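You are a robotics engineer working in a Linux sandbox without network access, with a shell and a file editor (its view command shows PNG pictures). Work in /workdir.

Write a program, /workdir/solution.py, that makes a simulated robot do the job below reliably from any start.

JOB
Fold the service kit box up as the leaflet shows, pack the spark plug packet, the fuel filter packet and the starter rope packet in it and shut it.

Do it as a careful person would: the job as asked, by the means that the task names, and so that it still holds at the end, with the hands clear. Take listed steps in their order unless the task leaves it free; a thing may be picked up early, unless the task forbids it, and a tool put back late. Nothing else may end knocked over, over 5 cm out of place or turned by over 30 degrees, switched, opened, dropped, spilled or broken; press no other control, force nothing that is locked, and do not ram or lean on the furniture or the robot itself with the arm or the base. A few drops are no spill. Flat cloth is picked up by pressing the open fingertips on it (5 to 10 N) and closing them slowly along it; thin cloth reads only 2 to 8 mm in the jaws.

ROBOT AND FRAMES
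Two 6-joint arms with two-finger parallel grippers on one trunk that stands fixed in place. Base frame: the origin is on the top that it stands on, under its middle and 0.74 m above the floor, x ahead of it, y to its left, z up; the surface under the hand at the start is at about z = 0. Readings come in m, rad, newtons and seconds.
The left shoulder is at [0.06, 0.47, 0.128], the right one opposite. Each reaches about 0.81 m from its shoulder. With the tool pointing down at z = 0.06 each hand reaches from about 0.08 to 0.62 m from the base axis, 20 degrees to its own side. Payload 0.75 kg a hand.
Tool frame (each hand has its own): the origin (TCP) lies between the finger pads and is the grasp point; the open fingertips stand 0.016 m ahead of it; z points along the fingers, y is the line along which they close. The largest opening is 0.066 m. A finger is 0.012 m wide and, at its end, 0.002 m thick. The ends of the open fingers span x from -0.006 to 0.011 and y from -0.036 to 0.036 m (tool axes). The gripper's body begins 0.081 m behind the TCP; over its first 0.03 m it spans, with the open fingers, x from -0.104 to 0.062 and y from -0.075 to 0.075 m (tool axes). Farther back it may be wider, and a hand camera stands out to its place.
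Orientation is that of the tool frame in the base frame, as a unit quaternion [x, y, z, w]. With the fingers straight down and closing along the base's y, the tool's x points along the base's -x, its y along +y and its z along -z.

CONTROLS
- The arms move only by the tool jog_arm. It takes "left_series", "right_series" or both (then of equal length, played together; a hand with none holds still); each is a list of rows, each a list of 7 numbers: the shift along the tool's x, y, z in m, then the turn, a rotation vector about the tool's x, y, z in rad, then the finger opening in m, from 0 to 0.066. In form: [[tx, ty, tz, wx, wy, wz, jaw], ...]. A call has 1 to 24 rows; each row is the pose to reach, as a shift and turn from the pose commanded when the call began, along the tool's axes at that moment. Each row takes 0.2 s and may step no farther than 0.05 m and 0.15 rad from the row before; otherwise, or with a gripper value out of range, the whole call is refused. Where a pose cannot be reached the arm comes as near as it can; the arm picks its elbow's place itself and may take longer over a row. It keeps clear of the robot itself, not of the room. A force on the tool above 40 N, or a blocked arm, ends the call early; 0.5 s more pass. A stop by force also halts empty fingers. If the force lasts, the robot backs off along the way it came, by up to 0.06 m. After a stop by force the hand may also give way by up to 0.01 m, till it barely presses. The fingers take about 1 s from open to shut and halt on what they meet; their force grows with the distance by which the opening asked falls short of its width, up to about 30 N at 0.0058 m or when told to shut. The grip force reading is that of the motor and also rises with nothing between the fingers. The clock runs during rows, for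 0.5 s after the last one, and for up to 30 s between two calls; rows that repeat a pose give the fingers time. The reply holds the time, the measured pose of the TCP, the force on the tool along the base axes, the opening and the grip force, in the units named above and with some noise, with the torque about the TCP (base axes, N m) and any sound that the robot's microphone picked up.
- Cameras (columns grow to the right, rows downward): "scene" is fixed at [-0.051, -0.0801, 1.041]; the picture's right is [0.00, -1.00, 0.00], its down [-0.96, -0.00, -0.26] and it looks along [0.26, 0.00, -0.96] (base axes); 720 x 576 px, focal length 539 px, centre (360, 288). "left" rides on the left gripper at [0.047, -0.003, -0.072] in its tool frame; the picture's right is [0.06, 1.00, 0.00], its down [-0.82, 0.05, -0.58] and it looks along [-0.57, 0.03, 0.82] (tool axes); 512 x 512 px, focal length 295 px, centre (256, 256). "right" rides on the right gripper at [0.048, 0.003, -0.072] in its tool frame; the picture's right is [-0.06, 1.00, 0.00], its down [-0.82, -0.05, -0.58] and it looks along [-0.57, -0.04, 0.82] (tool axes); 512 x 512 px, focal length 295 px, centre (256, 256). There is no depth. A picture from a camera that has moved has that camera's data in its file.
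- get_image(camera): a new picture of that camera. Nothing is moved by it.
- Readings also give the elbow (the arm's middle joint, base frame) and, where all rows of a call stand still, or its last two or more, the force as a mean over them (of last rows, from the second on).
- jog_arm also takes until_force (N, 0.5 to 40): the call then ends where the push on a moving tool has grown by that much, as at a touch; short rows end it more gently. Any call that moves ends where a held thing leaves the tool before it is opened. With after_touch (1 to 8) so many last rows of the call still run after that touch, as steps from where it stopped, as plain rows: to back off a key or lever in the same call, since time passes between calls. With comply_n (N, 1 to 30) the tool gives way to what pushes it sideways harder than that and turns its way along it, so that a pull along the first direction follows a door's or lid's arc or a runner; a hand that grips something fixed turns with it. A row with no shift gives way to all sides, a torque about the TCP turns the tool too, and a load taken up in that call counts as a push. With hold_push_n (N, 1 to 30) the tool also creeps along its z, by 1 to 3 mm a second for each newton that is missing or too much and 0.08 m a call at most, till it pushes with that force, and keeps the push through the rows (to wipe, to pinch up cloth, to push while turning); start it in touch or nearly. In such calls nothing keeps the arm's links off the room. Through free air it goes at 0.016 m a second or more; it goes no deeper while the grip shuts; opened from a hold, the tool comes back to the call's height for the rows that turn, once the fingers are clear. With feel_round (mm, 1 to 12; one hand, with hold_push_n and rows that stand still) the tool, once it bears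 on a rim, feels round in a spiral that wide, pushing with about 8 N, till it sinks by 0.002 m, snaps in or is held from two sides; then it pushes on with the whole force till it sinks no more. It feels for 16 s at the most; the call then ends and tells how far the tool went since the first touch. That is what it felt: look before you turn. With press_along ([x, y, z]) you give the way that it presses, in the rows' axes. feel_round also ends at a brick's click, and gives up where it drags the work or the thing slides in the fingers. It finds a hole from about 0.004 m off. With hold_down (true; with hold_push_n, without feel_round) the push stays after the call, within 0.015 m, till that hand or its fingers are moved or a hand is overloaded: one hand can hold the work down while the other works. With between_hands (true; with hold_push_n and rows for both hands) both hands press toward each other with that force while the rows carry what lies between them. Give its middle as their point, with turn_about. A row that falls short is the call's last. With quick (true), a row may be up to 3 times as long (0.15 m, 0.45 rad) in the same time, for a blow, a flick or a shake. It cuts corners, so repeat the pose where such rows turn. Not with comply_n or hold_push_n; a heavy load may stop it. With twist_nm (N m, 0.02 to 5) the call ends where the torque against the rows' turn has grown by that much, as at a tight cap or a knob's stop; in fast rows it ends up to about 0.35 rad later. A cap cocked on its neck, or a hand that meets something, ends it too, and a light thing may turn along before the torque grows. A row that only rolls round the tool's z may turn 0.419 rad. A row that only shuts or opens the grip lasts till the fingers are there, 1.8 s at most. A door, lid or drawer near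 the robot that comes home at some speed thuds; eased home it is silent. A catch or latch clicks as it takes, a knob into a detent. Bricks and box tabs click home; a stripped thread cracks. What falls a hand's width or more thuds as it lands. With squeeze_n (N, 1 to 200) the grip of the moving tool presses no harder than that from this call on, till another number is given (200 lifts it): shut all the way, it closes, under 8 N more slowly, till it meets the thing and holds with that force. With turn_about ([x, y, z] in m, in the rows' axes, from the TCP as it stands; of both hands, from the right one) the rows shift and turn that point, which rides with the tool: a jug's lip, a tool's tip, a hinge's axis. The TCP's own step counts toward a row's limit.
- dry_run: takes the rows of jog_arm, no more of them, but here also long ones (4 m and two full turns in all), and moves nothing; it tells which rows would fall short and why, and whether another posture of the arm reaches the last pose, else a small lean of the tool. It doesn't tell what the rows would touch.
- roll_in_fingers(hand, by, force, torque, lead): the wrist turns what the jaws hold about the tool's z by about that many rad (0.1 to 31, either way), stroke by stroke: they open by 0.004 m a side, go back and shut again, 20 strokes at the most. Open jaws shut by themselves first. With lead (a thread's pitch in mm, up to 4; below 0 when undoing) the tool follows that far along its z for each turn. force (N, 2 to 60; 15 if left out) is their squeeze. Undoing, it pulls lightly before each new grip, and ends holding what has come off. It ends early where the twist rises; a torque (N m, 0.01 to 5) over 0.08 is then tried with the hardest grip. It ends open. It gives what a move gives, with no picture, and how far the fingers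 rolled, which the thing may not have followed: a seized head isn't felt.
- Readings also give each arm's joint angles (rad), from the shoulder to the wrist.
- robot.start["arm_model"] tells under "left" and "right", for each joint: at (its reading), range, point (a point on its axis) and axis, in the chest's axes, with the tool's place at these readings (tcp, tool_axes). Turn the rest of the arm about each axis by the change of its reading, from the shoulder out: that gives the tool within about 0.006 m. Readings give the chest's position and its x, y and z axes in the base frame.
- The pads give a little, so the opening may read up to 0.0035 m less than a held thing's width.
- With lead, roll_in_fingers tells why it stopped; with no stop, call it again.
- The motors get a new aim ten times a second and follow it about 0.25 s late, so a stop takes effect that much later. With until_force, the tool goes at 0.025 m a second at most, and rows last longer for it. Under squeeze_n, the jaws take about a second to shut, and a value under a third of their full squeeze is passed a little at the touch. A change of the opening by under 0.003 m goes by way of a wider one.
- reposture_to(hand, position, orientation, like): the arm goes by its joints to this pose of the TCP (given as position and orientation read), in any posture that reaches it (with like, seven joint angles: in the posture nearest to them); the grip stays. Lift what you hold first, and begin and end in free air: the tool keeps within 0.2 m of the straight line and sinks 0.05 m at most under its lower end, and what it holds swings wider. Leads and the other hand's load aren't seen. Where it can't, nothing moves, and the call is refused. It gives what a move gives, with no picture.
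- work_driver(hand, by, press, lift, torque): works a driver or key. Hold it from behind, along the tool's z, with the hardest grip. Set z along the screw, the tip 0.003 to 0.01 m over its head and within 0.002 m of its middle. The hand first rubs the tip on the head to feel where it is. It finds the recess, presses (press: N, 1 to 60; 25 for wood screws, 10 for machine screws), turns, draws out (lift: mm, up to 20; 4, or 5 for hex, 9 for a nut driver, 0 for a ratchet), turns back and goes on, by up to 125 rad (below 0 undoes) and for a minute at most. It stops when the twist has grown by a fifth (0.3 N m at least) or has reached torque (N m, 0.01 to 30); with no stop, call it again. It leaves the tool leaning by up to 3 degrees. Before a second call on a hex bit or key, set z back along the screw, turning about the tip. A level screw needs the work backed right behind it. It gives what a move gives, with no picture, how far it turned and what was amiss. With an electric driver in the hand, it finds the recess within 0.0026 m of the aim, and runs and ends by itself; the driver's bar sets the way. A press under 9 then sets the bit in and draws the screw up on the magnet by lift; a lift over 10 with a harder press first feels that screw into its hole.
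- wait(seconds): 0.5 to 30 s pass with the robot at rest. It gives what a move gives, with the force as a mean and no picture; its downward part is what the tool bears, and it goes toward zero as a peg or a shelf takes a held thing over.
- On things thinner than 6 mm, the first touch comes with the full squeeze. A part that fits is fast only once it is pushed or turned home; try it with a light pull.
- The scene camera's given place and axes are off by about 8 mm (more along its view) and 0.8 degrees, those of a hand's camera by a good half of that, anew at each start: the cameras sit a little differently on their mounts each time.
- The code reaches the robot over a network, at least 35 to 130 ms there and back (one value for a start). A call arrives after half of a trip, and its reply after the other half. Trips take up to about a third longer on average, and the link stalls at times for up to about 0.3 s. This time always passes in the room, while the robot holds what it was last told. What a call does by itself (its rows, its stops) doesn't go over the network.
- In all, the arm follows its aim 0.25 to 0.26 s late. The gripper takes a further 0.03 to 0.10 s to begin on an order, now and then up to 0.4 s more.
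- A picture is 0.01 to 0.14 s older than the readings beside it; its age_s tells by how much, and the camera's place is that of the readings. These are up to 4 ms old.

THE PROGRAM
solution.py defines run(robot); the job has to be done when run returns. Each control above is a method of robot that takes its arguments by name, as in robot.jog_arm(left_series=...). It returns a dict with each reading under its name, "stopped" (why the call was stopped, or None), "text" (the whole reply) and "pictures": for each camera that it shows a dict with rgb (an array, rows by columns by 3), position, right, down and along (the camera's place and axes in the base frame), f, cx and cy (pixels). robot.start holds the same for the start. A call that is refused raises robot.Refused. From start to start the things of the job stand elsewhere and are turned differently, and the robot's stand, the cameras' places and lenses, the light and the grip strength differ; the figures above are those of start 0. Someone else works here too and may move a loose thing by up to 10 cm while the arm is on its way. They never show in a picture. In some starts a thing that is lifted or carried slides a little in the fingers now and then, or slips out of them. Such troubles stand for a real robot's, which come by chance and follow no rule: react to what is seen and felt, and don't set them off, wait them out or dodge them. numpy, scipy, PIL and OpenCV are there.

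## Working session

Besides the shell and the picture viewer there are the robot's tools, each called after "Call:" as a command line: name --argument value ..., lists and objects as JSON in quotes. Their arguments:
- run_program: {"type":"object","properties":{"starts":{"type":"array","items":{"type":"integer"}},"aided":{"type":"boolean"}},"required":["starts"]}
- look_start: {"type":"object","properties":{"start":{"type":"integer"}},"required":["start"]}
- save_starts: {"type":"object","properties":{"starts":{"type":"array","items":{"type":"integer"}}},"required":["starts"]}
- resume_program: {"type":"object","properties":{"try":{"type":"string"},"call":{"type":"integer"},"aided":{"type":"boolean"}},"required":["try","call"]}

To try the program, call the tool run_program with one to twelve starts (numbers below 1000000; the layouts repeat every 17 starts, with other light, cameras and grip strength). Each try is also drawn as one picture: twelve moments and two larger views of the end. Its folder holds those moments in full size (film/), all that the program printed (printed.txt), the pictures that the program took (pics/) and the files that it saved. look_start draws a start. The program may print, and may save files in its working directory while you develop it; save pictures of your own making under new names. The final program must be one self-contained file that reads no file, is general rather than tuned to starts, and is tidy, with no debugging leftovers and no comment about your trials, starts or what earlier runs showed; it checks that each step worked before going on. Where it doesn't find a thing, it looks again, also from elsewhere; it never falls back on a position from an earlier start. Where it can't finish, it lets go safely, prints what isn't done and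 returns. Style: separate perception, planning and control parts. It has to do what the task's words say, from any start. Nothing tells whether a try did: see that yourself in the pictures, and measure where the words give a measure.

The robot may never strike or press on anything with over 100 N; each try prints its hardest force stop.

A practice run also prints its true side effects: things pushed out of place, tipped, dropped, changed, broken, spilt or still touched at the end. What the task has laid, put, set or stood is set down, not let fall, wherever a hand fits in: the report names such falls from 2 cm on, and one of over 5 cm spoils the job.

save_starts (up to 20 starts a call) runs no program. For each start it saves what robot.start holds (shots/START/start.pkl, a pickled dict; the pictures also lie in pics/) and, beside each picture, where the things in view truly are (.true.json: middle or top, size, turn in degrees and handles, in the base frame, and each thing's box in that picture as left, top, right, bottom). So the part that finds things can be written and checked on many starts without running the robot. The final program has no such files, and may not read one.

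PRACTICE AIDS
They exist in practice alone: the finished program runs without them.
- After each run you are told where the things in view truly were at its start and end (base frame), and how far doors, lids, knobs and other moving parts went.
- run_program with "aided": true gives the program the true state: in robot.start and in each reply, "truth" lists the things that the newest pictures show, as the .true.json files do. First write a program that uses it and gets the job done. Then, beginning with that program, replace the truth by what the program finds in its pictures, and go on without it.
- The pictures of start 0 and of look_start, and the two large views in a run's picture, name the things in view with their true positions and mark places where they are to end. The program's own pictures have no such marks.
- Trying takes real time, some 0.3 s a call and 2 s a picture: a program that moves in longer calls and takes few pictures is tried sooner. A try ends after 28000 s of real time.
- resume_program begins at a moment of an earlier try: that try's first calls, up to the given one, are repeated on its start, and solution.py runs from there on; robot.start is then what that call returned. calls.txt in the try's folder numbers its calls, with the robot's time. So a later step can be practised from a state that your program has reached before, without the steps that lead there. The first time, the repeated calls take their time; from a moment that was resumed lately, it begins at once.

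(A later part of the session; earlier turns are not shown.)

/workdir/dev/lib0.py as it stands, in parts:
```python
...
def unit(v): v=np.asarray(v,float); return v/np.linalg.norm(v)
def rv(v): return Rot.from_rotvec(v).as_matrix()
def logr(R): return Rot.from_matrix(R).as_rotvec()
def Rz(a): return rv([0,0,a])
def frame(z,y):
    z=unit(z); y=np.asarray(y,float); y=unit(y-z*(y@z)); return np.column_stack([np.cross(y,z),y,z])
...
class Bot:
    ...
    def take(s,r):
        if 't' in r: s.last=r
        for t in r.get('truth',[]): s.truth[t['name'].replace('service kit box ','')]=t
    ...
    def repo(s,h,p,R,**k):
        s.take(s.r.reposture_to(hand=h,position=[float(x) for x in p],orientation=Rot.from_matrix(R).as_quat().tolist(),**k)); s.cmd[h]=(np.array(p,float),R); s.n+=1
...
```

View /workdir/v/m.png

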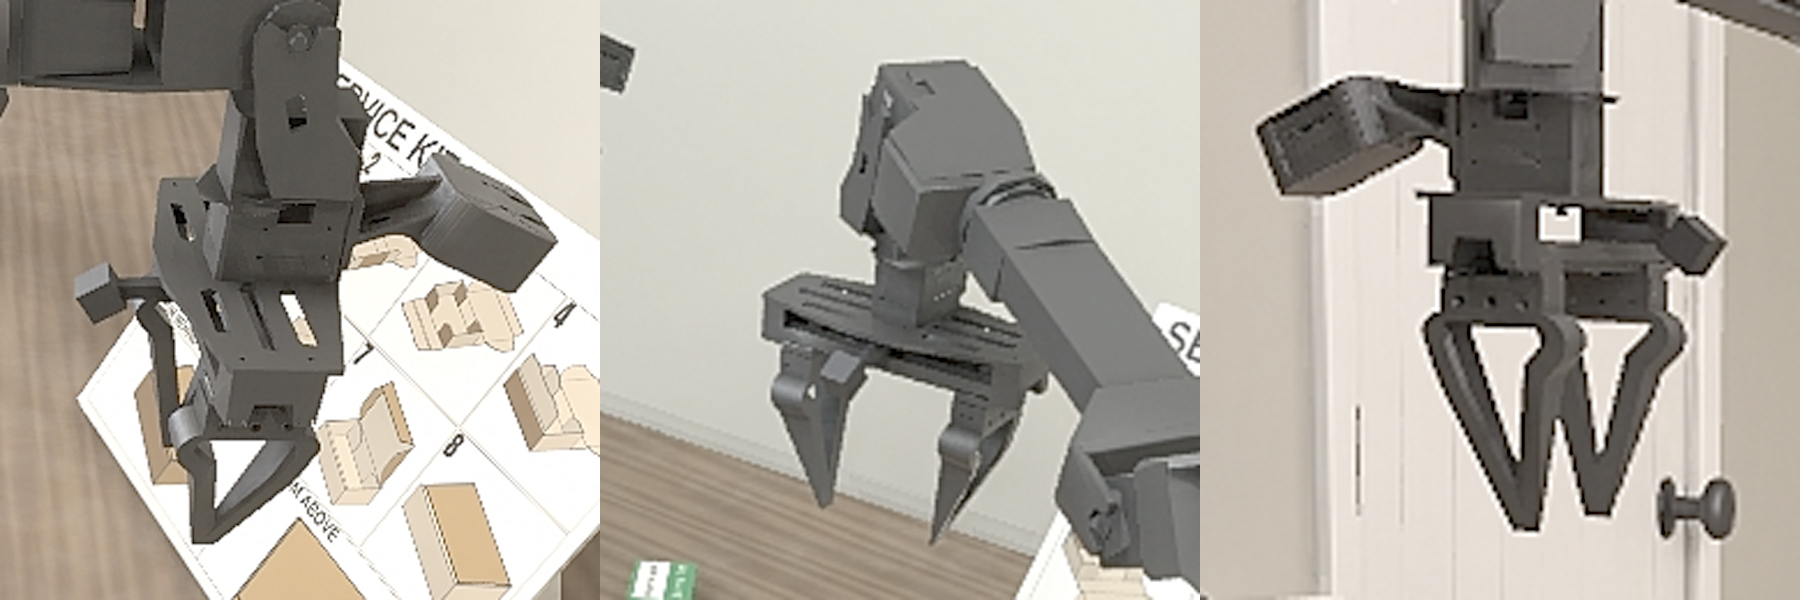

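```bash
cd /workdir; cat > dev/kin0.py <<'E'
from lib0 import *
LO=np.array([-3.05433,-1.81514,0.03491,-3.05433,-1.8326,-3.05433]); HI=np.array([3.05433,1.22173,3.10669,3.05433,2.19911,3.05433])
SH={'left':np.array([.06,.47,.128]),'right':np.array([.06,-.47,.128])}
L1,L2,L3,OFF=.3059,.3,.2,.1962
def Ry(a): return rv([0,a,0])
def fk(h,q):
    s=-1 if h=='left' else 1
    A=Rz(s*q[0]); e=SH[h]+A@Ry(q[1]+OFF)@Z*L1
    Bm=A@Ry(q[1]+q[2]); w=e+Bm@Z*L2
    R=Bm@Rz(s*q[3])@Ry(q[4])@Rz(s*q[5])
    return w+R@Z*L3,R,e,w
def ik(h,p,R,flip=False):
    s=-1 if h=='left' else 1
    d=p-R[:,2]*L3-SH[h]; r=np.hypot(*d[:2]); D=np.linalg.norm(d); yaw=np.arctan2(d[1],d[0])
    c=(D*D-L1*L1-L2*L2)/(2*L1*L2)
    if abs(c)>1: return None
    el=np.arccos(c); a=np.arctan2(r,d[2])-np.arctan2(L2*np.sin(el),L1+L2*c)
    M=(Rz(yaw)@Ry(a+el)).T@R
    b=np.arccos(np.clip(M[2,2],-1,1)); g=-1 if flip else 1
    q=np.array([s*yaw,a-OFF,el+OFF,s*np.arctan2(g*M[1,2],g*M[0,2]),g*b,s*np.arctan2(g*M[2,1],-g*M[2,0])])
    return q
def ok(q,m=.05): return q is not None and np.all(q>LO+m) and np.all(q<HI-m)
def joints(r,h): return np.delete(r[h+'_joint angles'],2)
if __name__=='__main__':
    import glob
    for f in sorted(glob.glob('/workdir/runs/003_start4/*.pkl'))[:5]+['/workdir/runs/004_start4/025_right.pkl']:
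        r=pickle.load(open(f,'rb'))['last']
        for h in('left','right'):
            q=joints(r,h); p,R,e,w=fk(h,q); Rm=Rot.from_quat(r[h+'_orientation']).as_matrix()
            print(h,q,(p-r[h+'_position'])*1e3,np.degrees(logr(R.T@Rm)),(ik(h,np.array(r[h+'_position']),Rm)-q).round(3))
E
cd dev; python3 kin0.py
```

```text
left [1.335 0.485 1.243 0.009 0.953 1.091] [-0.1354 -0.084  -0.2899] [-0.0469 -0.008  -0.0926] [-0.     0.    -0.001 -0.001  0.002  0.002]
right [ 0.726 -0.321  1.998  0.     1.48   0.721] [-0.0932 -0.0816 -0.4566] [-0.1255 -0.0893 -0.0576] [-0.    -0.001 -0.     0.001 -0.001 -0.002]
left [1.337 0.579 1.381 0.007 0.702 1.093] [-0.4979 -0.2579 -0.2706] [ 0.0393 -0.1152  0.0067] [-0.001 -0.002  0.002 -0.002 -0.002  0.001]
right [ 0.726 -0.321  1.998  0.     1.478  0.721] [ 0.4059  0.3839 -0.2624] [ 0.0647 -0.0029 -0.057 ] [ 0.001 -0.001  0.    -0.001  0.002 -0.   ]
left [1.335 0.639 1.422 0.009 0.593 1.087] [ 0.3294 -0.2193 -0.0624] [-0.005  -0.018   0.0056] [ 0.001 -0.001  0.002 -0.001 -0.001  0.001]
right [ 0.419  0.197  1.758  0.531  1.508 -0.607] [-0.5923  0.1628 -0.1668] [ 0.0608 -0.0922  0.0884] [-0.001 -0.    -0.001 -0.    -0.001  0.001]
left [1.335 0.639 1.422 0.009 0.593 1.087] [ 0.3294 -0.2193 -0.0624] [-0.005  -0.018   0.0056] [ 0.001 -0.001  0.002 -0.001 -0.001  0.001]
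right [ 0.417  0.305  1.841  0.548  1.34  -0.719] [ 0.2939 -0.1447 -0.0585] [-0.0753  0.0987  0.1342] [ 0.001  0.001 -0.001  0.     0.002  0.003]
left [1.335 0.639 1.422 0.01  0.592 1.087] [ 0.2637 -0.3173  0.0323] [ 0.0398 -0.033   0.0438] [ 0.    -0.001  0.003 -0.001 -0.003  0.   ]
right [ 0.417  0.365  1.869  0.562  1.265 -0.764] [ 0.2749  0.1852 -0.0582] [0.0016 0.024  0.006 ] [-0.    -0.001  0.001 -0.     0.     0.   ]
left [1.342 0.641 1.424 0.023 0.576 1.082] [ 0.5675 -0.2832 -0.2196] [-0.1046  0.0248  0.0167] [ 0.001 -0.001  0.    -0.002  0.003  0.002]
right [ 0.73   0.22   2.011  0.658  1.122 -0.513] [0.3679 0.3086 0.2712] [ 0.0263  0.0245 -0.0389] [ 0.    -0.001  0.002 -0.    -0.001 -0.001]
```

```bash
cd /workdir; cat > solution.py <<'E'
import sys,time; sys.path.insert(0,'/workdir/dev')
from kin0 import *
def run(robot):
    t0=time.time()
    b=Bot(robot); b.pic('scene'); c,B=b.box(); rng=np.random.default_rng(1)
    D=frame([0,0,-1],[0,1,0])
    home={'left':([.2,.3,.25],D),'right':([.25,-.42,.27],D)}
    b.go(left=[home['left']])
    mid=c+B[:,1]*.04
    for h in('right','left'):
        n=0; Rp=None
        while n<12:
            p=np.array([rng.uniform(.13,.3),rng.uniform(-.3,.1),rng.uniform(.07,.2)])
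            lean=rng.uniform(0,.7); a=rng.uniform(0,6.3)
            R=rv(lean*np.array([np.cos(a),np.sin(a),0]))@Rz(rng.uniform(-3.14,3.14))@D
            q=ik(h,p,R)
            if not ok(q,.2) or abs(q[3])>1.2 or q[4]<.4 or abs(q[5])>2.5: continue
            w=p-.2*R[:,2]
            if not .13<w[0]<.33: continue
            cam=p+R@[.047,0,-.072]; ax=R@unit([-.3,0,.95]); hit=cam-ax*cam[2]/ax[2]
            if np.linalg.norm(hit-mid)>.1 or ax[2]>-.6: continue
            try: b.repo(h,p,R,like=[float(x) for x in np.insert(q,2,0)])
            except robot.Refused as e: print(e); continue
            b.take(robot.wait(seconds=.5)); b.pic(h); n+=1
        b.repo(h,*home[h])
    if abs(c[0]-.214)<.002:
        b.repo('left',[.25,.08,.08],D)
        b.repo('right',[.25,-.1,.12],frame([0,1,-.7],[1,0,0])); b.pic('right')
        for a in (0,np.pi/2):
            for j in (.066,0):
                b.go(left=[([.25,.08,.08],Rz(a)@D,j)]); b.take(robot.wait(seconds=1));b.pic('right')
    print('real',t0%1000,time.time()%1000)
E
```

```text
(no output)
```

Call:
run_program --starts '[4,10,6]' --aided true

```text
start 4: the program ran to its end; ended at 106 s after 91 calls; force stops 0; side effects: none; picture: runs/005_start4/film.png
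truly, at the start (base frame, m): service kit box middle [0.214, -0.144, 0.002], turned -38.0 degrees; spark plug packet middle [0.087, 0.098, 0.01], turned 172.0 degrees; service kit box inside top [0.215, -0.143, 0.003], turned -38.0 degrees; fuel filter packet middle [0.237, 0.162, 0.01], turned 120.0 degrees; starter rope packet middle [0.677, 0.152, 0.009], turned 20.0 degrees; service kit box right back ear middle [0.36, -0.153, 0.002], turned to 0.0 degrees (shut 90.0, open 0.0); service kit box right side middle [0.308, -0.219, 0.002], turned to 0.0 degrees (shut 90.0, open 0.0); box leaflet middle [0.549, -0.132, 0.133], turned -105.0 degrees; service kit box right lid wing middle [0.404, -0.081, 0.002], turned to 0.0 degrees (shut 90.0, open 0.0); service kit box lid flap middle [0.363, 0.044, 0.002], turned to 0.0 degrees (shut 90.0, open 0.0); service kit box right front ear middle [0.253, -0.287, 0.002], turned to -0.0 degrees (shut 90.0, open 0.0); service kit box back wall middle [0.267, -0.077, 0.002], turned to -0.0 degrees (shut 90.0, open 0.0); service kit box left lid wing middle [0.232, 0.055, 0.002], turned to 0.0 degrees (shut 90.0, open 0.0); service kit box lid middle [0.316, -0.015, 0.002], turned to -0.0 degrees (shut 90.0, open 0.0); service kit box front wall middle [0.16, -0.211, 0.002], turned to -0.0 degrees (shut 90.0, open 0.0); service kit box wall top middle [0.144, -0.232, 0.002], turned to -0.0 degrees (shut 90.0, open 0.0)
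truly, at the end (base frame, m): service kit box middle [0.214, -0.144, 0.002], turned -38.0 degrees; spark plug packet middle [0.087, 0.098, 0.01], turned 172.0 degrees; service kit box inside top [0.215, -0.143, 0.003], turned -38.0 degrees; fuel filter packet middle [0.237, 0.162, 0.01], turned 120.0 degrees; starter rope packet middle [0.677, 0.152, 0.009], turned 20.0 degrees; service kit box left lid wing middle [0.232, 0.055, 0.002], turned to 0.0 degrees (shut 90.0, open 0.0); service kit box back wall middle [0.267, -0.077, 0.002], turned to -0.0 degrees (shut 90.0, open 0.0); service kit box left back ear middle [0.172, -0.003, 0.002], turned to 0.0 degrees (shut 90.0, open 0.0); service kit box lid middle [0.316, -0.015, 0.002], turned to -0.0 degrees (shut 90.0, open 0.0); service kit box lid flap middle [0.363, 0.044, 0.002], turned to 0.0 degrees (shut 90.0, open 0.0); service kit box right back ear middle [0.36, -0.153, 0.002], turned to 0.0 degrees (shut 90.0, open 0.0); service kit box left side middle [0.119, -0.07, 0.002], turned to 0.0 degrees (shut 90.0, open 0.0); service kit box right side middle [0.308, -0.219, 0.002], turned to 0.0 degrees (shut 90.0, open 0.0); service kit box front wall middle [0.16, -0.211, 0.002], turned to -0.0 degrees (shut 90.0, open 0.0); service kit box right lid wing middle [0.404, -0.081, 0.002], turned to 0.0 degrees (shut 90.0, open 0.0); service kit box wall top middle [0.144, -0.232, 0.002], turned to -0.0 degrees (shut 90.0, open 0.0)
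truly, parts that move: service kit box right back ear turns from 90 (shut) to 0 (open) degrees: 0 at the start, 0 to 0 on the way, 0 at the end; service kit box right side turns from 90 (shut) to 0 (open) degrees: 0 at the start, 0 to 0 on the way, 0 at the end; service kit box right lid wing turns from 90 (shut) to 0 (open) degrees: 0 at the start, 0 to 0 on the way, 0 at the end; service kit box lid flap turns from 90 (shut) to 0 (open) degrees: 0 at the start, 0 to 0 on the way, 0 at the end; service kit box right front ear turns from 90 (shut) to 0 (open) degrees: -0 at the start, -0 to -0 on the way, -0 at the end; service kit box back wall turns from 90 (shut) to 0 (open) degrees: -0 at the start, -0 to -0 on the way, -0 at the end; service kit box left lid wing turns from 90 (shut) to 0 (open) degrees: 0 at the start, 0 to 0 on the way, 0 at the end; service kit box lid turns from 90 (shut) to 0 (open) degrees: -0 at the start, -0 to -0 on the way, -0 at the end
real 83.63656759262085 196.0404646396637

start 10: the program ran to its end; ended at 87 s after 76 calls; force stops 0; side effects: none; picture: runs/005_start10/film.png
truly, at the start (base frame, m): service kit box middle [0.18, -0.239, 0.002], turned -102.0 degrees; spark plug packet middle [0.24, -0.025, 0.01], turned -101.0 degrees; service kit box inside top [0.181, -0.239, 0.003], turned -102.0 degrees; fuel filter packet middle [0.519, 0.091, 0.01], turned 172.0 degrees; starter rope packet middle [0.243, 0.171, 0.009], turned 89.0 degrees; service kit box left lid wing middle [0.367, -0.167, 0.002], turned to 0.0 degrees (shut 90.0, open 0.0); service kit box lid middle [0.341, -0.273, 0.002], turned to -0.0 degrees (shut 90.0, open 0.0); service kit box left back ear middle [0.287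, -0.139, 0.002], turned to 0.0 degrees (shut 90.0, open 0.0); service kit box lid flap middle [0.415, -0.289, 0.002], turned to 0.0 degrees (shut 90.0, open 0.0); box leaflet middle [0.566, -0.27, 0.133], turned -84.0 degrees; service kit box back wall middle [0.263, -0.257, 0.002], turned to -0.0 degrees (shut 90.0, open 0.0); service kit box left side middle [0.205, -0.121, 0.002], turned to 0.0 degrees (shut 90.0, open 0.0); service kit box right lid wing middle [0.321, -0.381, 0.002], turned to 0.0 degrees (shut 90.0, open 0.0); service kit box right back ear middle [0.237, -0.374, 0.002], turned to 0.0 degrees (shut 90.0, open 0.0); service kit box left front ear middle [0.119, -0.103, 0.002], turned to -0.0 degrees (shut 90.0, open 0.0); service kit box right side middle [0.155, -0.356, 0.002], turned to 0.0 degrees (shut 90.0, open 0.0)
truly, at the end (base frame, m): service kit box middle [0.18, -0.239, 0.002], turned -102.0 degrees; spark plug packet middle [0.24, -0.025, 0.01], turned -101.0 degrees; service kit box inside top [0.181, -0.239, 0.003], turned -102.0 degrees; fuel filter packet middle [0.519, 0.091, 0.01], turned 172.0 degrees; starter rope packet middle [0.243, 0.171, 0.009], turned 89.0 degrees; red spray tip middle [0.18, 0.35, 0.008], turned -83.0 degrees; service kit box right back ear middle [0.237, -0.374, 0.002], turned to 0.0 degrees (shut 90.0, open 0.0); service kit box right lid wing middle [0.321, -0.381, 0.002], turned to 0.0 degrees (shut 90.0, open 0.0); yellow spray tip middle [0.22, 0.43, 0.008], turned -95.0 degrees; service kit box right side middle [0.155, -0.356, 0.002], turned to 0.0 degrees (shut 90.0, open 0.0); service kit box back wall middle [0.263, -0.257, 0.002], turned to -0.0 degrees (shut 90.0, open 0.0); service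 kit box lid middle [0.341, -0.273, 0.002], turned to -0.0 degrees (shut 90.0, open 0.0); service kit box right front ear middle [0.069, -0.338, 0.002], turned to -0.0 degrees (shut 90.0, open 0.0); service kit box lid flap middle [0.415, -0.289, 0.002], turned to 0.0 degrees (shut 90.0, open 0.0); service kit box front wall middle [0.096, -0.221, 0.002], turned to -0.0 degrees (shut 90.0, open 0.0); service kit box wall top middle [0.07, -0.215, 0.002], turned to -0.0 degrees (shut 90.0, open 0.0)
truly, parts that move: service kit box left lid wing turns from 90 (shut) to 0 (open) degrees: 0 at the start, 0 to 0 on the way, 0 at the end; service kit box lid turns from 90 (shut) to 0 (open) degrees: -0 at the start, -0 to -0 on the way, -0 at the end; service kit box left back ear turns from 90 (shut) to 0 (open) degrees: 0 at the start, 0 to 0 on the way, 0 at the end; service kit box lid flap turns from 90 (shut) to 0 (open) degrees: 0 at the start, 0 to 0 on the way, 0 at the end; service kit box back wall turns from 90 (shut) to 0 (open) degrees: -0 at the start, -0 to -0 on the way, -0 at the end; service kit box left side turns from 90 (shut) to 0 (open) degrees: 0 at the start, 0 to 0 on the way, 0 at the end; service kit box right lid wing turns from 90 (shut) to 0 (open) degrees: 0 at the start, 0 to 0 on the way, 0 at the end; service kit box right back ear turns from 90 (shut) to 0 (open) degrees: 0 at the start, 0 to 0 on the way, 0 at the end
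real 84.35761857032776 177.98463678359985

start 6: the program ran to its end; ended at 95 s after 76 calls; force stops 0; side effects: none; picture: runs/005_start6/film.png
truly, at the start (base frame, m): service kit box middle [0.194, -0.173, 0.002], turned 145.0 degrees; spark plug packet middle [0.295, 0.129, 0.01], turned -70.0 degrees; service kit box inside top [0.193, -0.174, 0.003], turned 145.0 degrees; fuel filter packet middle [0.094, 0.074, 0.01], turned -139.0 degrees; starter rope packet middle [0.344, 0.038, 0.009], turned -102.0 degrees; service kit box left front ear middle [0.343, -0.171, 0.002], turned to -0.0 degrees (shut 90.0, open 0.0); service kit box left side middle [0.292, -0.242, 0.002], turned to 0.0 degrees (shut 90.0, open 0.0); service kit box front wall middle [0.243, -0.103, 0.002], turned to -0.0 degrees (shut 90.0, open 0.0); service kit box wall top middle [0.259, -0.081, 0.002], turned to -0.0 degrees (shut 90.0, open 0.0); service kit box inner wall middle [0.274, -0.06, 0.002], turned to -0.0 degrees (shut 90.0, open 0.0); service kit box left back ear middle [0.243, -0.311, 0.002], turned to 0.0 degrees (shut 90.0, open 0.0); service kit box back wall middle [0.145, -0.242, 0.002], turned to -0.0 degrees (shut 90.0, open 0.0); box leaflet middle [0.571, -0.111, 0.133], turned -82.0 degrees; service kit box right front ear middle [0.146, -0.032, 0.002], turned to -0.0 degrees (shut 90.0, open 0.0); service kit box right side middle [0.096, -0.103, 0.002], turned to 0.0 degrees (shut 90.0, open 0.0); service kit box left lid wing middle [0.186, -0.373, 0.002], turned to 0.0 degrees (shut 90.0, open 0.0)
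truly, at the end (base frame, m): service kit box middle [0.194, -0.173, 0.002], turned 145.0 degrees; spark plug packet middle [0.295, 0.129, 0.01], turned -70.0 degrees; service kit box inside top [0.193, -0.174, 0.003], turned 145.0 degrees; fuel filter packet middle [0.094, 0.074, 0.01], turned -139.0 degrees; starter rope packet middle [0.344, 0.038, 0.009], turned -102.0 degrees; red spray tip middle [0.18, 0.35, 0.008], turned -83.0 degrees; yellow spray tip middle [0.22, 0.43, 0.008], turned -95.0 degrees; service kit box left lid wing middle [0.186, -0.373, 0.002], turned to 0.0 degrees (shut 90.0, open 0.0); service kit box left back ear middle [0.243, -0.311, 0.002], turned to 0.0 degrees (shut 90.0, open 0.0); service kit box left side middle [0.292, -0.242, 0.002], turned to 0.0 degrees (shut 90.0, open 0.0); service kit box lid middle [0.099, -0.308, 0.002], turned to -0.0 degrees (shut 90.0, open 0.0); service kit box lid flap middle [0.055, -0.369, 0.002], turned to 0.0 degrees (shut 90.0, open 0.0); service kit box back wall middle [0.145, -0.242, 0.002], turned to -0.0 degrees (shut 90.0, open 0.0); service kit box left front ear middle [0.343, -0.171, 0.002], turned to -0.0 degrees (shut 90.0, open 0.0); service kit box right lid wing middle [0.008, -0.247, 0.002], turned to 0.0 degrees (shut 90.0, open 0.0); service kit box right front ear middle [0.146, -0.032, 0.002], turned to -0.0 degrees (shut 90.0, open 0.0)
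truly, parts that move: service kit box left front ear turns from 90 (shut) to 0 (open) degrees: -0 at the start, -0 to -0 on the way, -0 at the end; service kit box left side turns from 90 (shut) to 0 (open) degrees: 0 at the start, 0 to 0 on the way, 0 at the end; service kit box front wall turns from 90 (shut) to 0 (open) degrees: -0 at the start, -0 to -0 on the way, -0 at the end; service kit box wall top turns from 90 (shut) to 0 (open) degrees: -0 at the start, -0 to -0 on the way, -0 at the end; service kit box inner wall turns from 90 (shut) to 0 (open) degrees: -0 at the start, -0 to -0 on the way, -0 at the end; service kit box left back ear turns from 90 (shut) to 0 (open) degrees: 0 at the start, 0 to 0 on the way, 0 at the end; service kit box back wall turns from 90 (shut) to 0 (open) degrees: -0 at the start, -0 to -0 on the way, -0 at the end; service kit box right front ear turns from 90 (shut) to 0 (open) degrees: -0 at the start, -0 to -0 on the way, -0 at the end
real 83.30097198486328 179.8674020767212
```

```bash
cd /workdir/runs/005_start4; ls *.pkl | tail -5; python3 - <<'E'
import sys; sys.path.insert(0,'/workdir/dev')
from lib0 import *
import glob
ims=[]
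for f in sorted(glob.glob('*.pkl'))[-4:]:
    d=pickle.load(open(f,'rb')); p=d['pic']; r=d['last']
    o=np.array(r['left_position']); R=Rot.from_quat(r['left_orientation']).as_matrix()
    # rectify on the plane through left TCP facing -y
    X,Zz=np.meshgrid(np.arange(-.11,.11,.0005),np.arange(.14,-.03,-.0005))
    P=o+np.stack([X,0*X,Zz],-1)-p['position']
    z=P@p['along'];u=P@p['right']/z*p['f']+p['cx'];v=P@p['down']/z*p['f']+p['cy']
    im=cv2.remap(p['rgb'][:,:,::-1],u.astype('f4'),v.astype('f4'),cv2.INTER_CUBIC); im=(255*(im/255.)**.6).astype('u1')
    im[::20,::4]=(0,255,0); im[::4,::20]=(0,255,0); cv2.circle(im,(220,280),3,(0,0,255),-1)
    ims.append(cv2.resize(im,None,fx=1.5,fy=1.5))
cv2.imwrite('/workdir/v/m.png',np.vstack([np.hstack(ims[:2]),np.hstack(ims[2:])]))
E
```

```text
055_right.pkl
057_right.pkl
059_right.pkl
061_right.pkl
063_right.pkl
```

View /workdir/v/m.png

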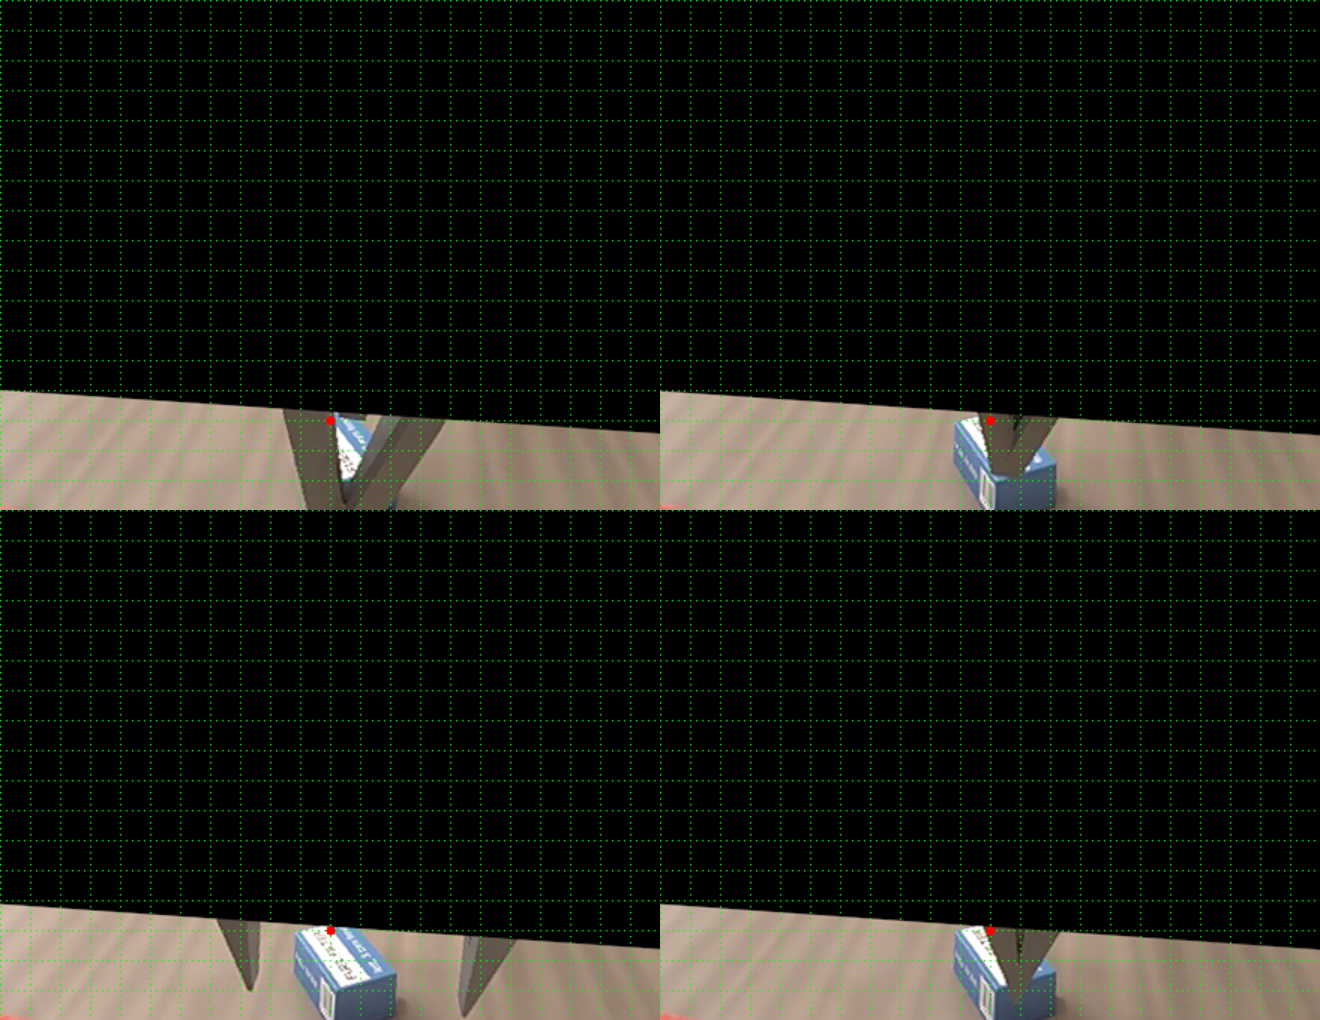

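```bash
cd /workdir
cat > dev/ba.py <<'E'
from kin0 import *
import glob
from scipy.optimize import least_squares
from scipy import sparse
# right half of outline, counter-clockwise seen from above (mm)
G=dict(iy=-161.4,tx0=34,tx1=68,ty=-164.4,ix0=91,ix1=92.3,fx=96.5,ex=99,fy=-118,fcx=133.6,fcy=-99,eo=142.5,by=112,bcy=94,bcx=133,bx=96,lx=93.5,
 w0y=115,w1x=102,w1y=117.5,w2x=118,w2y=133,w3y=161,wx=131.5,w4y=199,w5y=214,px0=88,px1=77,py=260,s0=33.5,s1=70,sy0=-52.5,sy1=-57,wty=-108.7,ly=221.6,w25x=126,w25y=146)
def segs(g):
    A=[(0,g['iy']),(g['tx0'],g['iy']),(g['tx0']+1,g['ty']),(g['tx1']-1,g['ty']),(g['tx1'],g['iy']),(g['ix0'],g['iy']),(g['ix1'],g['wty']),(g['fx'],g['wty']),(g['fx'],-61.6),(g['ex'],-61.6),(g['ex'],g['fy']),(g['fcx'],g['fy']),(g['eo'],g['fcy']),(g['eo'],-58.4),(143.9,-58.4),(143.9,58.4),(g['eo'],58.4),(g['eo'],g['bcy']),(g['bcx'],g['by']),(g['ex'],g['by']),(g['ex'],61.6),(g['bx'],61.6),(g['bx'],108.5),(g['lx'],108.5),(g['lx'],g['w0y']),(g['w1x'],g['w1y']),(g['w2x'],g['w2y']),(g['w25x'],g['w25y']),(g['wx'],g['w3y']),(g['wx'],g['w4y']),(g['lx'],g['w5y']),(g['lx'],g['ly']),(g['px0'],g['ly']),(g['px1'],g['py']),(0,g['py'])]
    S=[(g['s0'],g['sy0']),(g['s1'],g['sy0']),(g['s1'],g['sy1']),(g['s0'],g['sy1']),(g['s0'],g['sy0'])]
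    s=[(a,b) for L in(A,S) for a,b in zip(L,L[1:])]
    s+=[((-b[0],b[1]),(-a[0],a[1])) for a,b in s]
    return np.array(s)/1000
S0=segs(G); L0=np.linalg.norm(S0[:,1]-S0[:,0],axis=1)
idx=np.concatenate([[i]*max(int(l/.003),l>.0035) for i,l in enumerate(L0)]).astype(int); tt=np.concatenate([(np.arange(n)+1)/(n+1) for n in [max(int(l/.003),l>.0035) for l in L0]])
def samples(g):
    S=segs(g); d=S[idx,1]-S[idx,0]; P=S[idx,0]+d*tt[:,None]; d/=np.linalg.norm(d,axis=1)[:,None]
    return np.c_[P,np.full(len(P),.003)],np.c_[d[:,1],-d[:,0],0*tt]
def proj(P,c,C,f,cx=256,cy=256):
    q=(P-c)@C; z=np.maximum(q[:,2],1e-3); return np.c_[q[:,0]/z*f+cx,q[:,1]/z*f+cy]
def feat(rgb):
    a=rgb.astype('f4'); F=(a[...,0]+a[...,1])/2-.75*a[...,2]
    dark=((a.max(2)<95)&(a[...,0]-a[...,2]<18)).astype('u1'); dark=cv2.morphologyEx(dark,cv2.MORPH_OPEN,np.ones((7,7),'u1')); dark=cv2.dilate(dark,np.ones((9,9),'u1'))
    return F,dark
def search(F,dark,uv,n,R):
    o=np.arange(-R-2,R+2.01,.5); X=(uv[:,None]+o[None,:,None]*n[:,None]).astype('f4')
    v=cv2.remap(F,X[...,0],X[...,1],cv2.INTER_LINEAR,borderMode=cv2.BORDER_REPLICATE); m=cv2.remap(dark,X[...,0],X[...,1],cv2.INTER_NEAREST,borderValue=1)
    g=(v[:,:-4]+v[:,1:-3]-v[:,3:-1]-v[:,4:])/2/np.maximum(v[:,:-4],60); oo=o[2:-2]; g[m[:,2:-2]>0]=0
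    k=np.argmax(g*np.exp(-.5*(oo/R)**2),1); k=np.clip(k,1,len(oo)-2); r=np.arange(len(k))
    a,b,c=g[r,k-1],g[r,k],g[r,k+1]; d=np.clip((a-c)/(2*np.minimum(a-2*b+c,-1e-6)),-1,1)
    return oo[k]+.5*d,(b>.15)
def fit(pic,c,C,g,Rs=(40,30,20,12,8,5,3,3)):
    F,dark=feat(pic['rgb']); P,N=samples(g); f=pic['f']
    for R in Rs:
        uv=proj(P,c,C,f); n=proj(P+N*1e-4,c,C,f)-uv; T=proj(P+np.cross(Z,N)*1e-4,c,C,f)-uv
        t=np.c_[T[:,1],-T[:,0]]; t/=np.linalg.norm(t,axis=1)[:,None]+1e-12; n=t*np.sign((t*n).sum(1))[:,None]
        vis=np.where((uv>3).all(1)&(uv<509).all(1))[0]
        d,good=search(F,dark,uv[vis],n[vis],R); I=vis[good]; tgt=uv[I]+n[I]*d[good,None]
        res=lambda x:np.r_[((proj(P[I],c+x[:3],rv(x[3:])@C,f)-tgt)*n[I]).sum(1),x[:3]*R*20]
        s=least_squares(res,np.zeros(6),loss='cauchy',f_scale=R/5,x_scale=.01); c=c+s.x[:3]; C=rv(s.x[3:])@C
    r=s.fun[:-3]
    return c,C,I,tgt,n[I],r
def load(run):
    out=[]
    for fn in sorted(glob.glob(f'/workdir/runs/{run}/*.pkl')):
        d=pickle.load(open(fn,'rb')); h=fn[:-4].split('_')[-1]
        if h=='scene': bx=[t for t in d['truth'] if t['name']=='service kit box'][0]; o=np.r_[bx['centre'][:2],0]; B=Rz(np.radians(bx['yaw'])); continue
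        if len(out)==24: break
        p=d['pic']; C=np.column_stack([p['right'],p['down'],p['along']]); C=Rot.from_matrix(C).as_matrix()
        out.append(dict(h=h,d=d,pic=p,c0=B.T@(p['position']-o),C0=B.T@C,o=o,B=B,run=run))
    return out
if __name__=='__main__':
    V=sum([load(r) for r in('005_start4','005_start10','005_start6')],[]); g=dict(G)
    for v in V: v['c'],v['C']=v['c0'],v['C0']
    for it in range(3):
        for v in V: v['c'],v['C'],v['I'],v['t'],v['n'],v['r']=fit(v['pic'],v['c'],v['C'],g,*([] if it==0 else [(8,4,3)]))
        W=[v for v in V if len(v['r'])>80 and np.median(abs(v['r']))<.7]; print(len(W),len(V),np.median([np.median(abs(v['r'])) for v in W]))
        keys=list(g); g0=np.array([g[k] for k in keys]); gi=np.array([G[k] for k in keys])
        def res(x):
            gg=dict(zip(keys,g0+x[:len(keys)])); P,_=samples(gg); y=x[len(keys):].reshape(-1,6)/1000
            return np.concatenate([((proj(P[v['I']],v['c']+a[:3],rv(a[3:])@v['C'],v['pic']['f'])-v['t'])*v['n']).sum(1) for v,a in zip(W,y)]+[(g0+x[:len(keys)]-gi)*.3,[(gg['iy']+161.4)*20]])
        sp=sparse.hstack([np.ones((sum(len(v['I']) for v in W)+len(keys)+1,len(keys))),sparse.vstack([sparse.block_diag([np.ones((len(v['I']),6)) for v in W]),np.zeros((len(keys)+1,6*len(W)))])])
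        s=least_squares(res,np.zeros(len(keys)+6*len(W)),jac_sparsity=sp,loss='soft_l1',f_scale=.5,max_nfev=12)
        g=dict(zip(keys,g0+s.x[:len(keys)])); print({k:round(float(x),1) for k,x in g.items()})
    pickle.dump((V,g),open('/workdir/dev/ba.pkl','wb'))
    for v in V:
        r=v['d']['last']; h=v['h']; dR=v['B']@v['C']@v['C0'].T@v['B'].T; tcp=np.array(r[h+'_position']); cam=v['B']@v['c']+v['o']
        print(v['run'][9:],h[0],len(v['r']),round(np.median(abs(v['r'])),2),'tcp',((cam+dR@(tcp-v['pic']['position'])-tcp)*1e3).round(1),'rot',np.degrees(logr(dR)).round(1),joints(r,h).round(1))
E
cd dev; time python3 ba.py
```

```text
72 72 0.30942863292549405
{'iy': -159.4, 'tx0': 36.0, 'tx1': 70.1, 'ty': -162.4, 'ix0': 91.2, 'ix1': 94.3, 'fx': 98.2, 'ex': 99.9, 'fy': -116.9, 'fcx': 132.0, 'fcy': -96.8, 'eo': 142.0, 'by': 114.8, 'bcy': 94.7, 'bcx': 132.0, 'bx': 96.9, 'lx': 92.9, 'w0y': 116.7, 'w1x': 103.2, 'w1y': 119.4, 'w2x': 116.5, 'w2y': 133.1, 'w3y': 159.8, 'wx': 131.5, 'w4y': 202.3, 'w5y': 217.5, 'px0': 87.5, 'px1': 75.8, 'py': 263.2, 's0': 35.0, 's1': 71.5, 'sy0': -51.3, 'sy1': -55.7, 'wty': -108.0, 'ly': 224.4, 'w25x': 125.7, 'w25y': 148.0}
72 72 0.11084996549541928
{'iy': -158.6, 'tx0': 36.2, 'tx1': 70.4, 'ty': -161.6, 'ix0': 91.2, 'ix1': 94.3, 'fx': 98.2, 'ex': 99.9, 'fy': -116.1, 'fcx': 131.9, 'fcy': -96.0, 'eo': 142.0, 'by': 115.5, 'bcy': 95.5, 'bcx': 132.0, 'bx': 96.9, 'lx': 93.0, 'w0y': 117.6, 'w1x': 102.8, 'w1y': 120.0, 'w2x': 115.4, 'w2y': 132.3, 'w3y': 160.8, 'wx': 131.5, 'w4y': 203.1, 'w5y': 218.2, 'px0': 87.5, 'px1': 75.8, 'py': 263.9, 's0': 35.0, 's1': 71.5, 'sy0': -50.6, 'sy1': -54.9, 'wty': -107.2, 'ly': 225.2, 'w25x': 124.2, 'w25y': 146.1}
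72 72 0.11065016775394393
{'iy': -158.6, 'tx0': 36.2, 'tx1': 70.4, 'ty': -161.6, 'ix0': 91.2, 'ix1': 94.3, 'fx': 98.2, 'ex': 99.9, 'fy': -116.1, 'fcx': 131.9, 'fcy': -96.0, 'eo': 142.0, 'by': 115.6, 'bcy': 95.5, 'bcx': 132.0, 'bx': 96.9, 'lx': 93.1, 'w0y': 117.7, 'w1x': 102.5, 'w1y': 119.9, 'w2x': 114.8, 'w2y': 131.6, 'w3y': 160.8, 'wx': 131.5, 'w4y': 203.1, 'w5y': 218.2, 'px0': 87.5, 'px1': 75.9, 'py': 264.0, 's0': 35.0, 's1': 71.5, 'sy0': -50.6, 'sy1': -54.9, 'wty': -107.2, 'ly': 225.2, 'w25x': 123.8, 'w25y': 145.5}
4 r 202 0.1 tcp [ 2.4 -0.9  3.8] rot [-2.  -0.4  3.7] [ 1.   0.2  1.7 -0.   1.3  0.8]
4 r 328 0.13 tcp [ 6.6 -1.   3.6] rot [-2.1 -0.6  3.7] [ 1.   0.2  1.6 -0.   1.3 -1.6]
4 r 298 0.09 tcp [ 5.8 -2.2  4.2] rot [-1.8 -0.   4.1] [ 0.8  0.1  1.9  0.   1.2 -0.8]
4 r 204 0.13 tcp [ 6.6 -0.6  2.7] rot [-1.7 -0.4  3.5] [ 1.2  0.6  1.   0.1  1.8 -1.6]
4 r 173 0.09 tcp [2.2 0.6 1.6] rot [-1.9 -1.5  4.2] [1.2 0.1 2.1 0.1 0.7 2.4]
4 r 171 0.14 tcp [-1.1  1.1  1.7] rot [-1.  -1.5  4.4] [0.8 0.  2.2 0.8 0.7 1.5]
4 r 164 0.11 tcp [5.6 0.2 4.3] rot [-2.9 -2.   3.1] [ 1.4  0.3  1.8 -0.7  0.9 -0.8]
4 r 145 0.1 tcp [ 6.4 -0.5  2.2] rot [-2.1 -0.9  3.9] [ 1.2  0.5  1.4  0.   1.3 -1.7]
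4 r 384 0.11 tcp [ 3.5 -1.   4.3] rot [-1.4 -0.1  3.6] [1.3 0.5 1.3 0.1 1.8 0.8]
4 r 226 0.08 tcp [ 2.  -1.1  3.5] rot [-1.8 -0.4  3.7] [1.  0.3 1.4 0.  1.5 0.6]
4 r 210 0.16 tcp [ 6.4 -1.   2. ] rot [-2.1 -0.9  4. ] [ 1.   0.2  1.8  0.1  1.  -1.9]
4 r 299 0.09 tcp [ 3.5 -1.6  4.5] rot [-1.6 -0.2  3.8] [1.  0.1 1.8 0.1 1.5 0.7]
4 l 500 0.1 tcp [-3.3 -1.   7.1] rot [-2.5  0.6 -0. ] [ 1.   0.1  1.6  0.2  1.1 -2. ]
4 l 435 0.1 tcp [-0.7 -1.   3.7] rot [-2.8  1.1 -1. ] [ 1.1  0.6  0.8  0.   1.8 -0.2]
4 l 253 0.12 tcp [ 2.7 -2.5  7.7] rot [-3.   0.3  1.2] [ 1.1  0.5  1.5  0.6  1.  -1.4]
4 l 279 0.12 tcp [-1.7 -1.5  3.5] rot [-1.9  1.4 -1. ] [ 1.3  0.7  0.8 -0.3  1.4 -0.3]
4 l 227 0.09 tcp [1.2 0.5 5.2] rot [-2.9  0.5 -0.4] [1.1 0.7 0.7 0.2 1.6 0.3]
4 l 311 0.12 tcp [-3.  -0.8  6.6] rot [-1.8  0.8  0.2] [ 1.2  0.4  1.6  0.1  0.7 -2.1]
4 l 304 0.13 tcp [-2.1 -3.2  3.4] rot [-2.4  1.9 -1. ] [ 1.3  0.9  0.5 -0.   1.8 -0.9]
4 l 271 0.1 tcp [-4.6 -2.6  4. ] rot [-2.3  1.8 -0.9] [ 1.2  0.7  0.8  0.   1.7 -1.7]
4 l 240 0.11 tcp [-3.2  2.1  4. ] rot [-1.7  1.3 -0.7] [1.3 0.9 0.6 0.  1.6 2.3]
4 l 331 0.14 tcp [-1.  -2.1  3.4] rot [-2.6  1.4 -0.2] [ 1.2  0.6  1.2  0.   1.4 -0.1]
4 l 268 0.1 tcp [-5.1 -1.8  2.8] rot [-2.1  1.9 -0.8] [ 1.2  0.7  0.9 -0.1  1.6 -1.9]
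4 l 267 0.1 tcp [-3.3  2.5  5.2] rot [-2.   1.1 -0.8] [1.2 0.8 0.6 0.2 1.8 2.4]
10 r 246 0.11 tcp [5.1 2.5 0.7] rot [-0.5 -0.   3.1] [ 1.2 -0.   1.9 -0.   1.5 -1.8]
10 r 374 0.09 tcp [5.1 2.8 2.4] rot [-1.4  0.6  2.8] [ 1.3 -0.1  2.  -0.4  1.5 -1.2]
10 r 274 0.09 tcp [ 5.  -0.5  2. ] rot [-0.5  0.5  2.9] [ 1.1  0.1  1.7 -0.2  1.7 -0.5]
10 r 211 0.09 tcp [1.  0.5 2. ] rot [-0.1 -0.5  3.1] [ 0.8 -0.1  1.9 -0.   1.5  1.9]
10 r 213 0.08 tcp [ 0.1 -1.   1.5] rot [-0.2 -0.9  3.3] [ 0.9 -0.1  2.1  0.   1.2  1.4]
10 r 142 0.1 tcp [ 5.1 -1.7  1.1] rot [-0.4 -0.3  3.2] [ 0.8  0.1  1.9  0.   1.2 -0.8]
10 r 230 0.1 tcp [ 0.1 -1.1  1.4] rot [-0.7 -0.3  3.4] [ 1.1 -0.1  2.1 -0.3  1.2  1.5]
10 r 298 0.09 tcp [ 2.3 -2.8  1.3] rot [ 0.4 -0.4  3.2] [ 1.1 -0.1  2.1  0.1  1.3  0.6]
10 r 224 0.09 tcp [5.  2.2 1.2] rot [-0.6 -0.9  3.3] [ 1.1 -0.4  2.5  0.   1.  -2. ]
10 r 319 0.09 tcp [ 1.3 -1.8  1.8] rot [0.2 0.3 3.1] [ 1.2  0.   1.9 -0.1  1.6  1. ]
10 r 278 0.09 tcp [ 1.4 -2.5  1.6] rot [ 0.3 -0.4  3.1] [1.  0.1 1.8 0.1 1.5 0.7]
10 r 354 0.1 tcp [4.1 3.9 0.9] rot [-0.8 -0.5  3.1] [ 1.2  0.   1.7 -0.1  1.5 -2.2]
10 l 307 0.09 tcp [-11.3 -13.7   3.1] rot [-1.8 -3.2  2.4] [1.1 0.7 0.8 0.5 1.2 0.6]
10 l 297 0.11 tcp [-6.7 -6.6 -4.2] rot [-1.4 -3.5  2.8] [ 1.1  0.7  0.9  0.6  1.2 -2.2]
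10 l 292 0.1 tcp [-19.3 -13.4   5.2] rot [-3.9 -3.1 -0.5] [ 1.3  0.7  0.9 -0.2  1.  -0.4]
10 l 273 0.12 tcp [-17.5 -15.6   4.1] rot [-3.5 -2.9  1.1] [1.3 0.9 0.6 0.1 1.3 0.6]
10 l 356 0.11 tcp [-12.4  -9.4   3.2] rot [-2.7 -3.8  1. ] [ 1.1  0.6  1.1  0.2  1.  -1. ]
10 l 338 0.09 tcp [-18.1 -17.5   4.7] rot [-3.9 -2.9  0.2] [ 1.4  0.7  0.9 -0.1  1.3  0.7]
10 l 151 0.44 tcp [-0.1 34.7  4.5] rot [-7.4  0.2 -1.1] [ 1.4  0.7  1.1 -0.1  0.9 -0.7]
10 l 166 0.08 tcp [-22.3 -15.7   3.8] rot [-4.  -3.1  0. ] [ 1.4  1.   0.6 -0.2  1.2 -0.3]
10 l 321 0.13 tcp [ -9.4 -10.1   4.6] rot [-3.4 -3.5  0.4] [ 1.2  0.7  1.2  0.2  0.8 -2.5]
10 l 279 0.07 tcp [-15.2 -15.3   7.8] rot [-3.2 -2.7  0.5] [1.3 0.7 1.1 0.2 0.8 1.2]
10 l 234 0.11 tcp [-17.3  -9.5   5.8] rot [-4.2 -2.2 -0.3] [ 1.4  0.6  1.2  0.   0.7 -1.7]
10 l 224 0.09 tcp [-18.9 -17.1   8.1] rot [-3.7 -2.6 -0.1] [ 1.3  0.9  0.7 -0.1  1.1  1. ]
6 r 231 0.14 tcp [  5.7  -0.9 -10.6] rot [-0.9 -0.4 -2.3] [ 1.2 -0.   1.9 -0.   1.5 -1.8]
6 r 358 0.17 tcp [  6.  -11.7  -6.4] rot [-0.9 -0.4 -2.3] [ 1.1  0.1  1.7 -0.2  1.7 -0.5]
6 r 199 0.17 tcp [-8.1 -7.1 -9.2] rot [-0.4  0.7 -2.4] [ 0.9 -0.1  2.1  0.   1.2  1.4]
6 r 264 0.15 tcp [ -4.3 -12.9  -7.6] rot [-1.3  0.3 -2.2] [ 1.1 -0.1  2.1  0.2  1.3  0.6]
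6 r 178 0.18 tcp [  1.9  -3.6 -10.8] rot [-1.7 -1.  -1.8] [ 1.2  0.4  1.6  0.2  1.7 -1.8]
6 r 121 0.13 tcp [  5.3  -3.5 -11.1] rot [-1.3 -0.7 -2. ] [ 1.3  0.   2.1 -0.   1.4 -1.6]
6 r 205 0.17 tcp [-10.7   0.7  -5.5] rot [-1.4  0.3 -2. ] [1.1 0.1 2.  0.4 1.3 2.4]
6 r 222 0.18 tcp [ -2.   -2.2 -11.6] rot [-1.4 -1.  -1.7] [ 1.2  0.4  1.6  0.1  1.8 -2.4]
6 r 308 0.13 tcp [ -3.2 -14.5  -5.7] rot [-1.3 -0.2 -2.1] [1.3 0.4 1.3 0.1 1.8 0.8]
6 r 105 0.09 tcp [ 5.4  3.7 -9.5] rot [-1.   0.4 -2.1] [ 1.1 -0.4  2.5  0.   1.1 -2. ]
6 r 260 0.13 tcp [ -3.9 -14.3  -5.3] rot [-1.  -0.4 -2.2] [ 1.2  0.1  1.9 -0.1  1.6  1. ]
6 r 306 0.17 tcp [  3.8  -1.9 -11.3] rot [-0.8 -0.9 -2.1] [ 1.3  0.4  1.5 -0.1  1.7 -2. ]
6 l 221 0.12 tcp [-2.  -2.6 -5.7] rot [ 0.3 -3.  -1.1] [1.3 0.8 0.8 0.4 1.4 2.3]
6 l 357 0.12 tcp [-2.6 -7.7 -4.3] rot [ 1.  -3.7 -1.5] [ 1.1  0.5  1.5  0.7  1.  -0.5]
6 l 287 0.14 tcp [-6.  -7.3 -2.7] rot [ 0.5 -3.6 -1.6] [ 1.1  0.5  1.5  0.6  1.  -1.4]
6 l 276 0.1 tcp [-8.8 -5.8 -4. ] rot [ 0.2 -3.3 -0.8] [ 1.1  0.7  0.9  0.6  1.2 -2.2]
6 l 199 0.12 tcp [ -0.5  -4.  -10.4] rot [ 0.8 -3.2 -0.9] [1.2 0.9 0.7 0.6 1.5 1.5]
6 l 387 0.12 tcp [ 0.8 -8.6 -0.6] rot [ 0.5 -3.7 -1.4] [1.3 0.3 1.4 0.2 1.1 0.5]
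6 l 142 0.12 tcp [-7.8 -6.3 -0.6] rot [-0.5 -3.1 -1.6] [ 1.4  0.6  1.1  0.   1.2 -2.4]
6 l 268 0.11 tcp [-0.7 -3.2 -3.6] rot [ 0.4 -2.9 -0.8] [1.3 0.6 0.8 0.3 1.4 2.2]
6 l 131 0.11 tcp [ -0.1 -10.1   0.4] rot [ 0.4 -3.7 -0.6] [1.3 0.9 0.5 0.1 1.3 0.6]
6 l 394 0.13 tcp [-1.4 -7.7 -3.6] rot [ 1.  -3.7 -1.6] [ 1.1  0.4  1.6  0.6  1.  -0.4]
6 l 95 0.14 tcp [-9.5 -7.6 -1.3] rot [-0.3 -2.2 -2.4] [ 1.4  0.6  1.3 -0.1  0.9 -2.2]
6 l 208 0.11 tcp [ -0.1 -10.6   2.7] rot [ 0.1 -3.6 -1.1] [ 1.4  0.7  0.9 -0.1  1.3  0.7]
real	0m27.987s
user	0m38.682s
sys	0m0.425s
```

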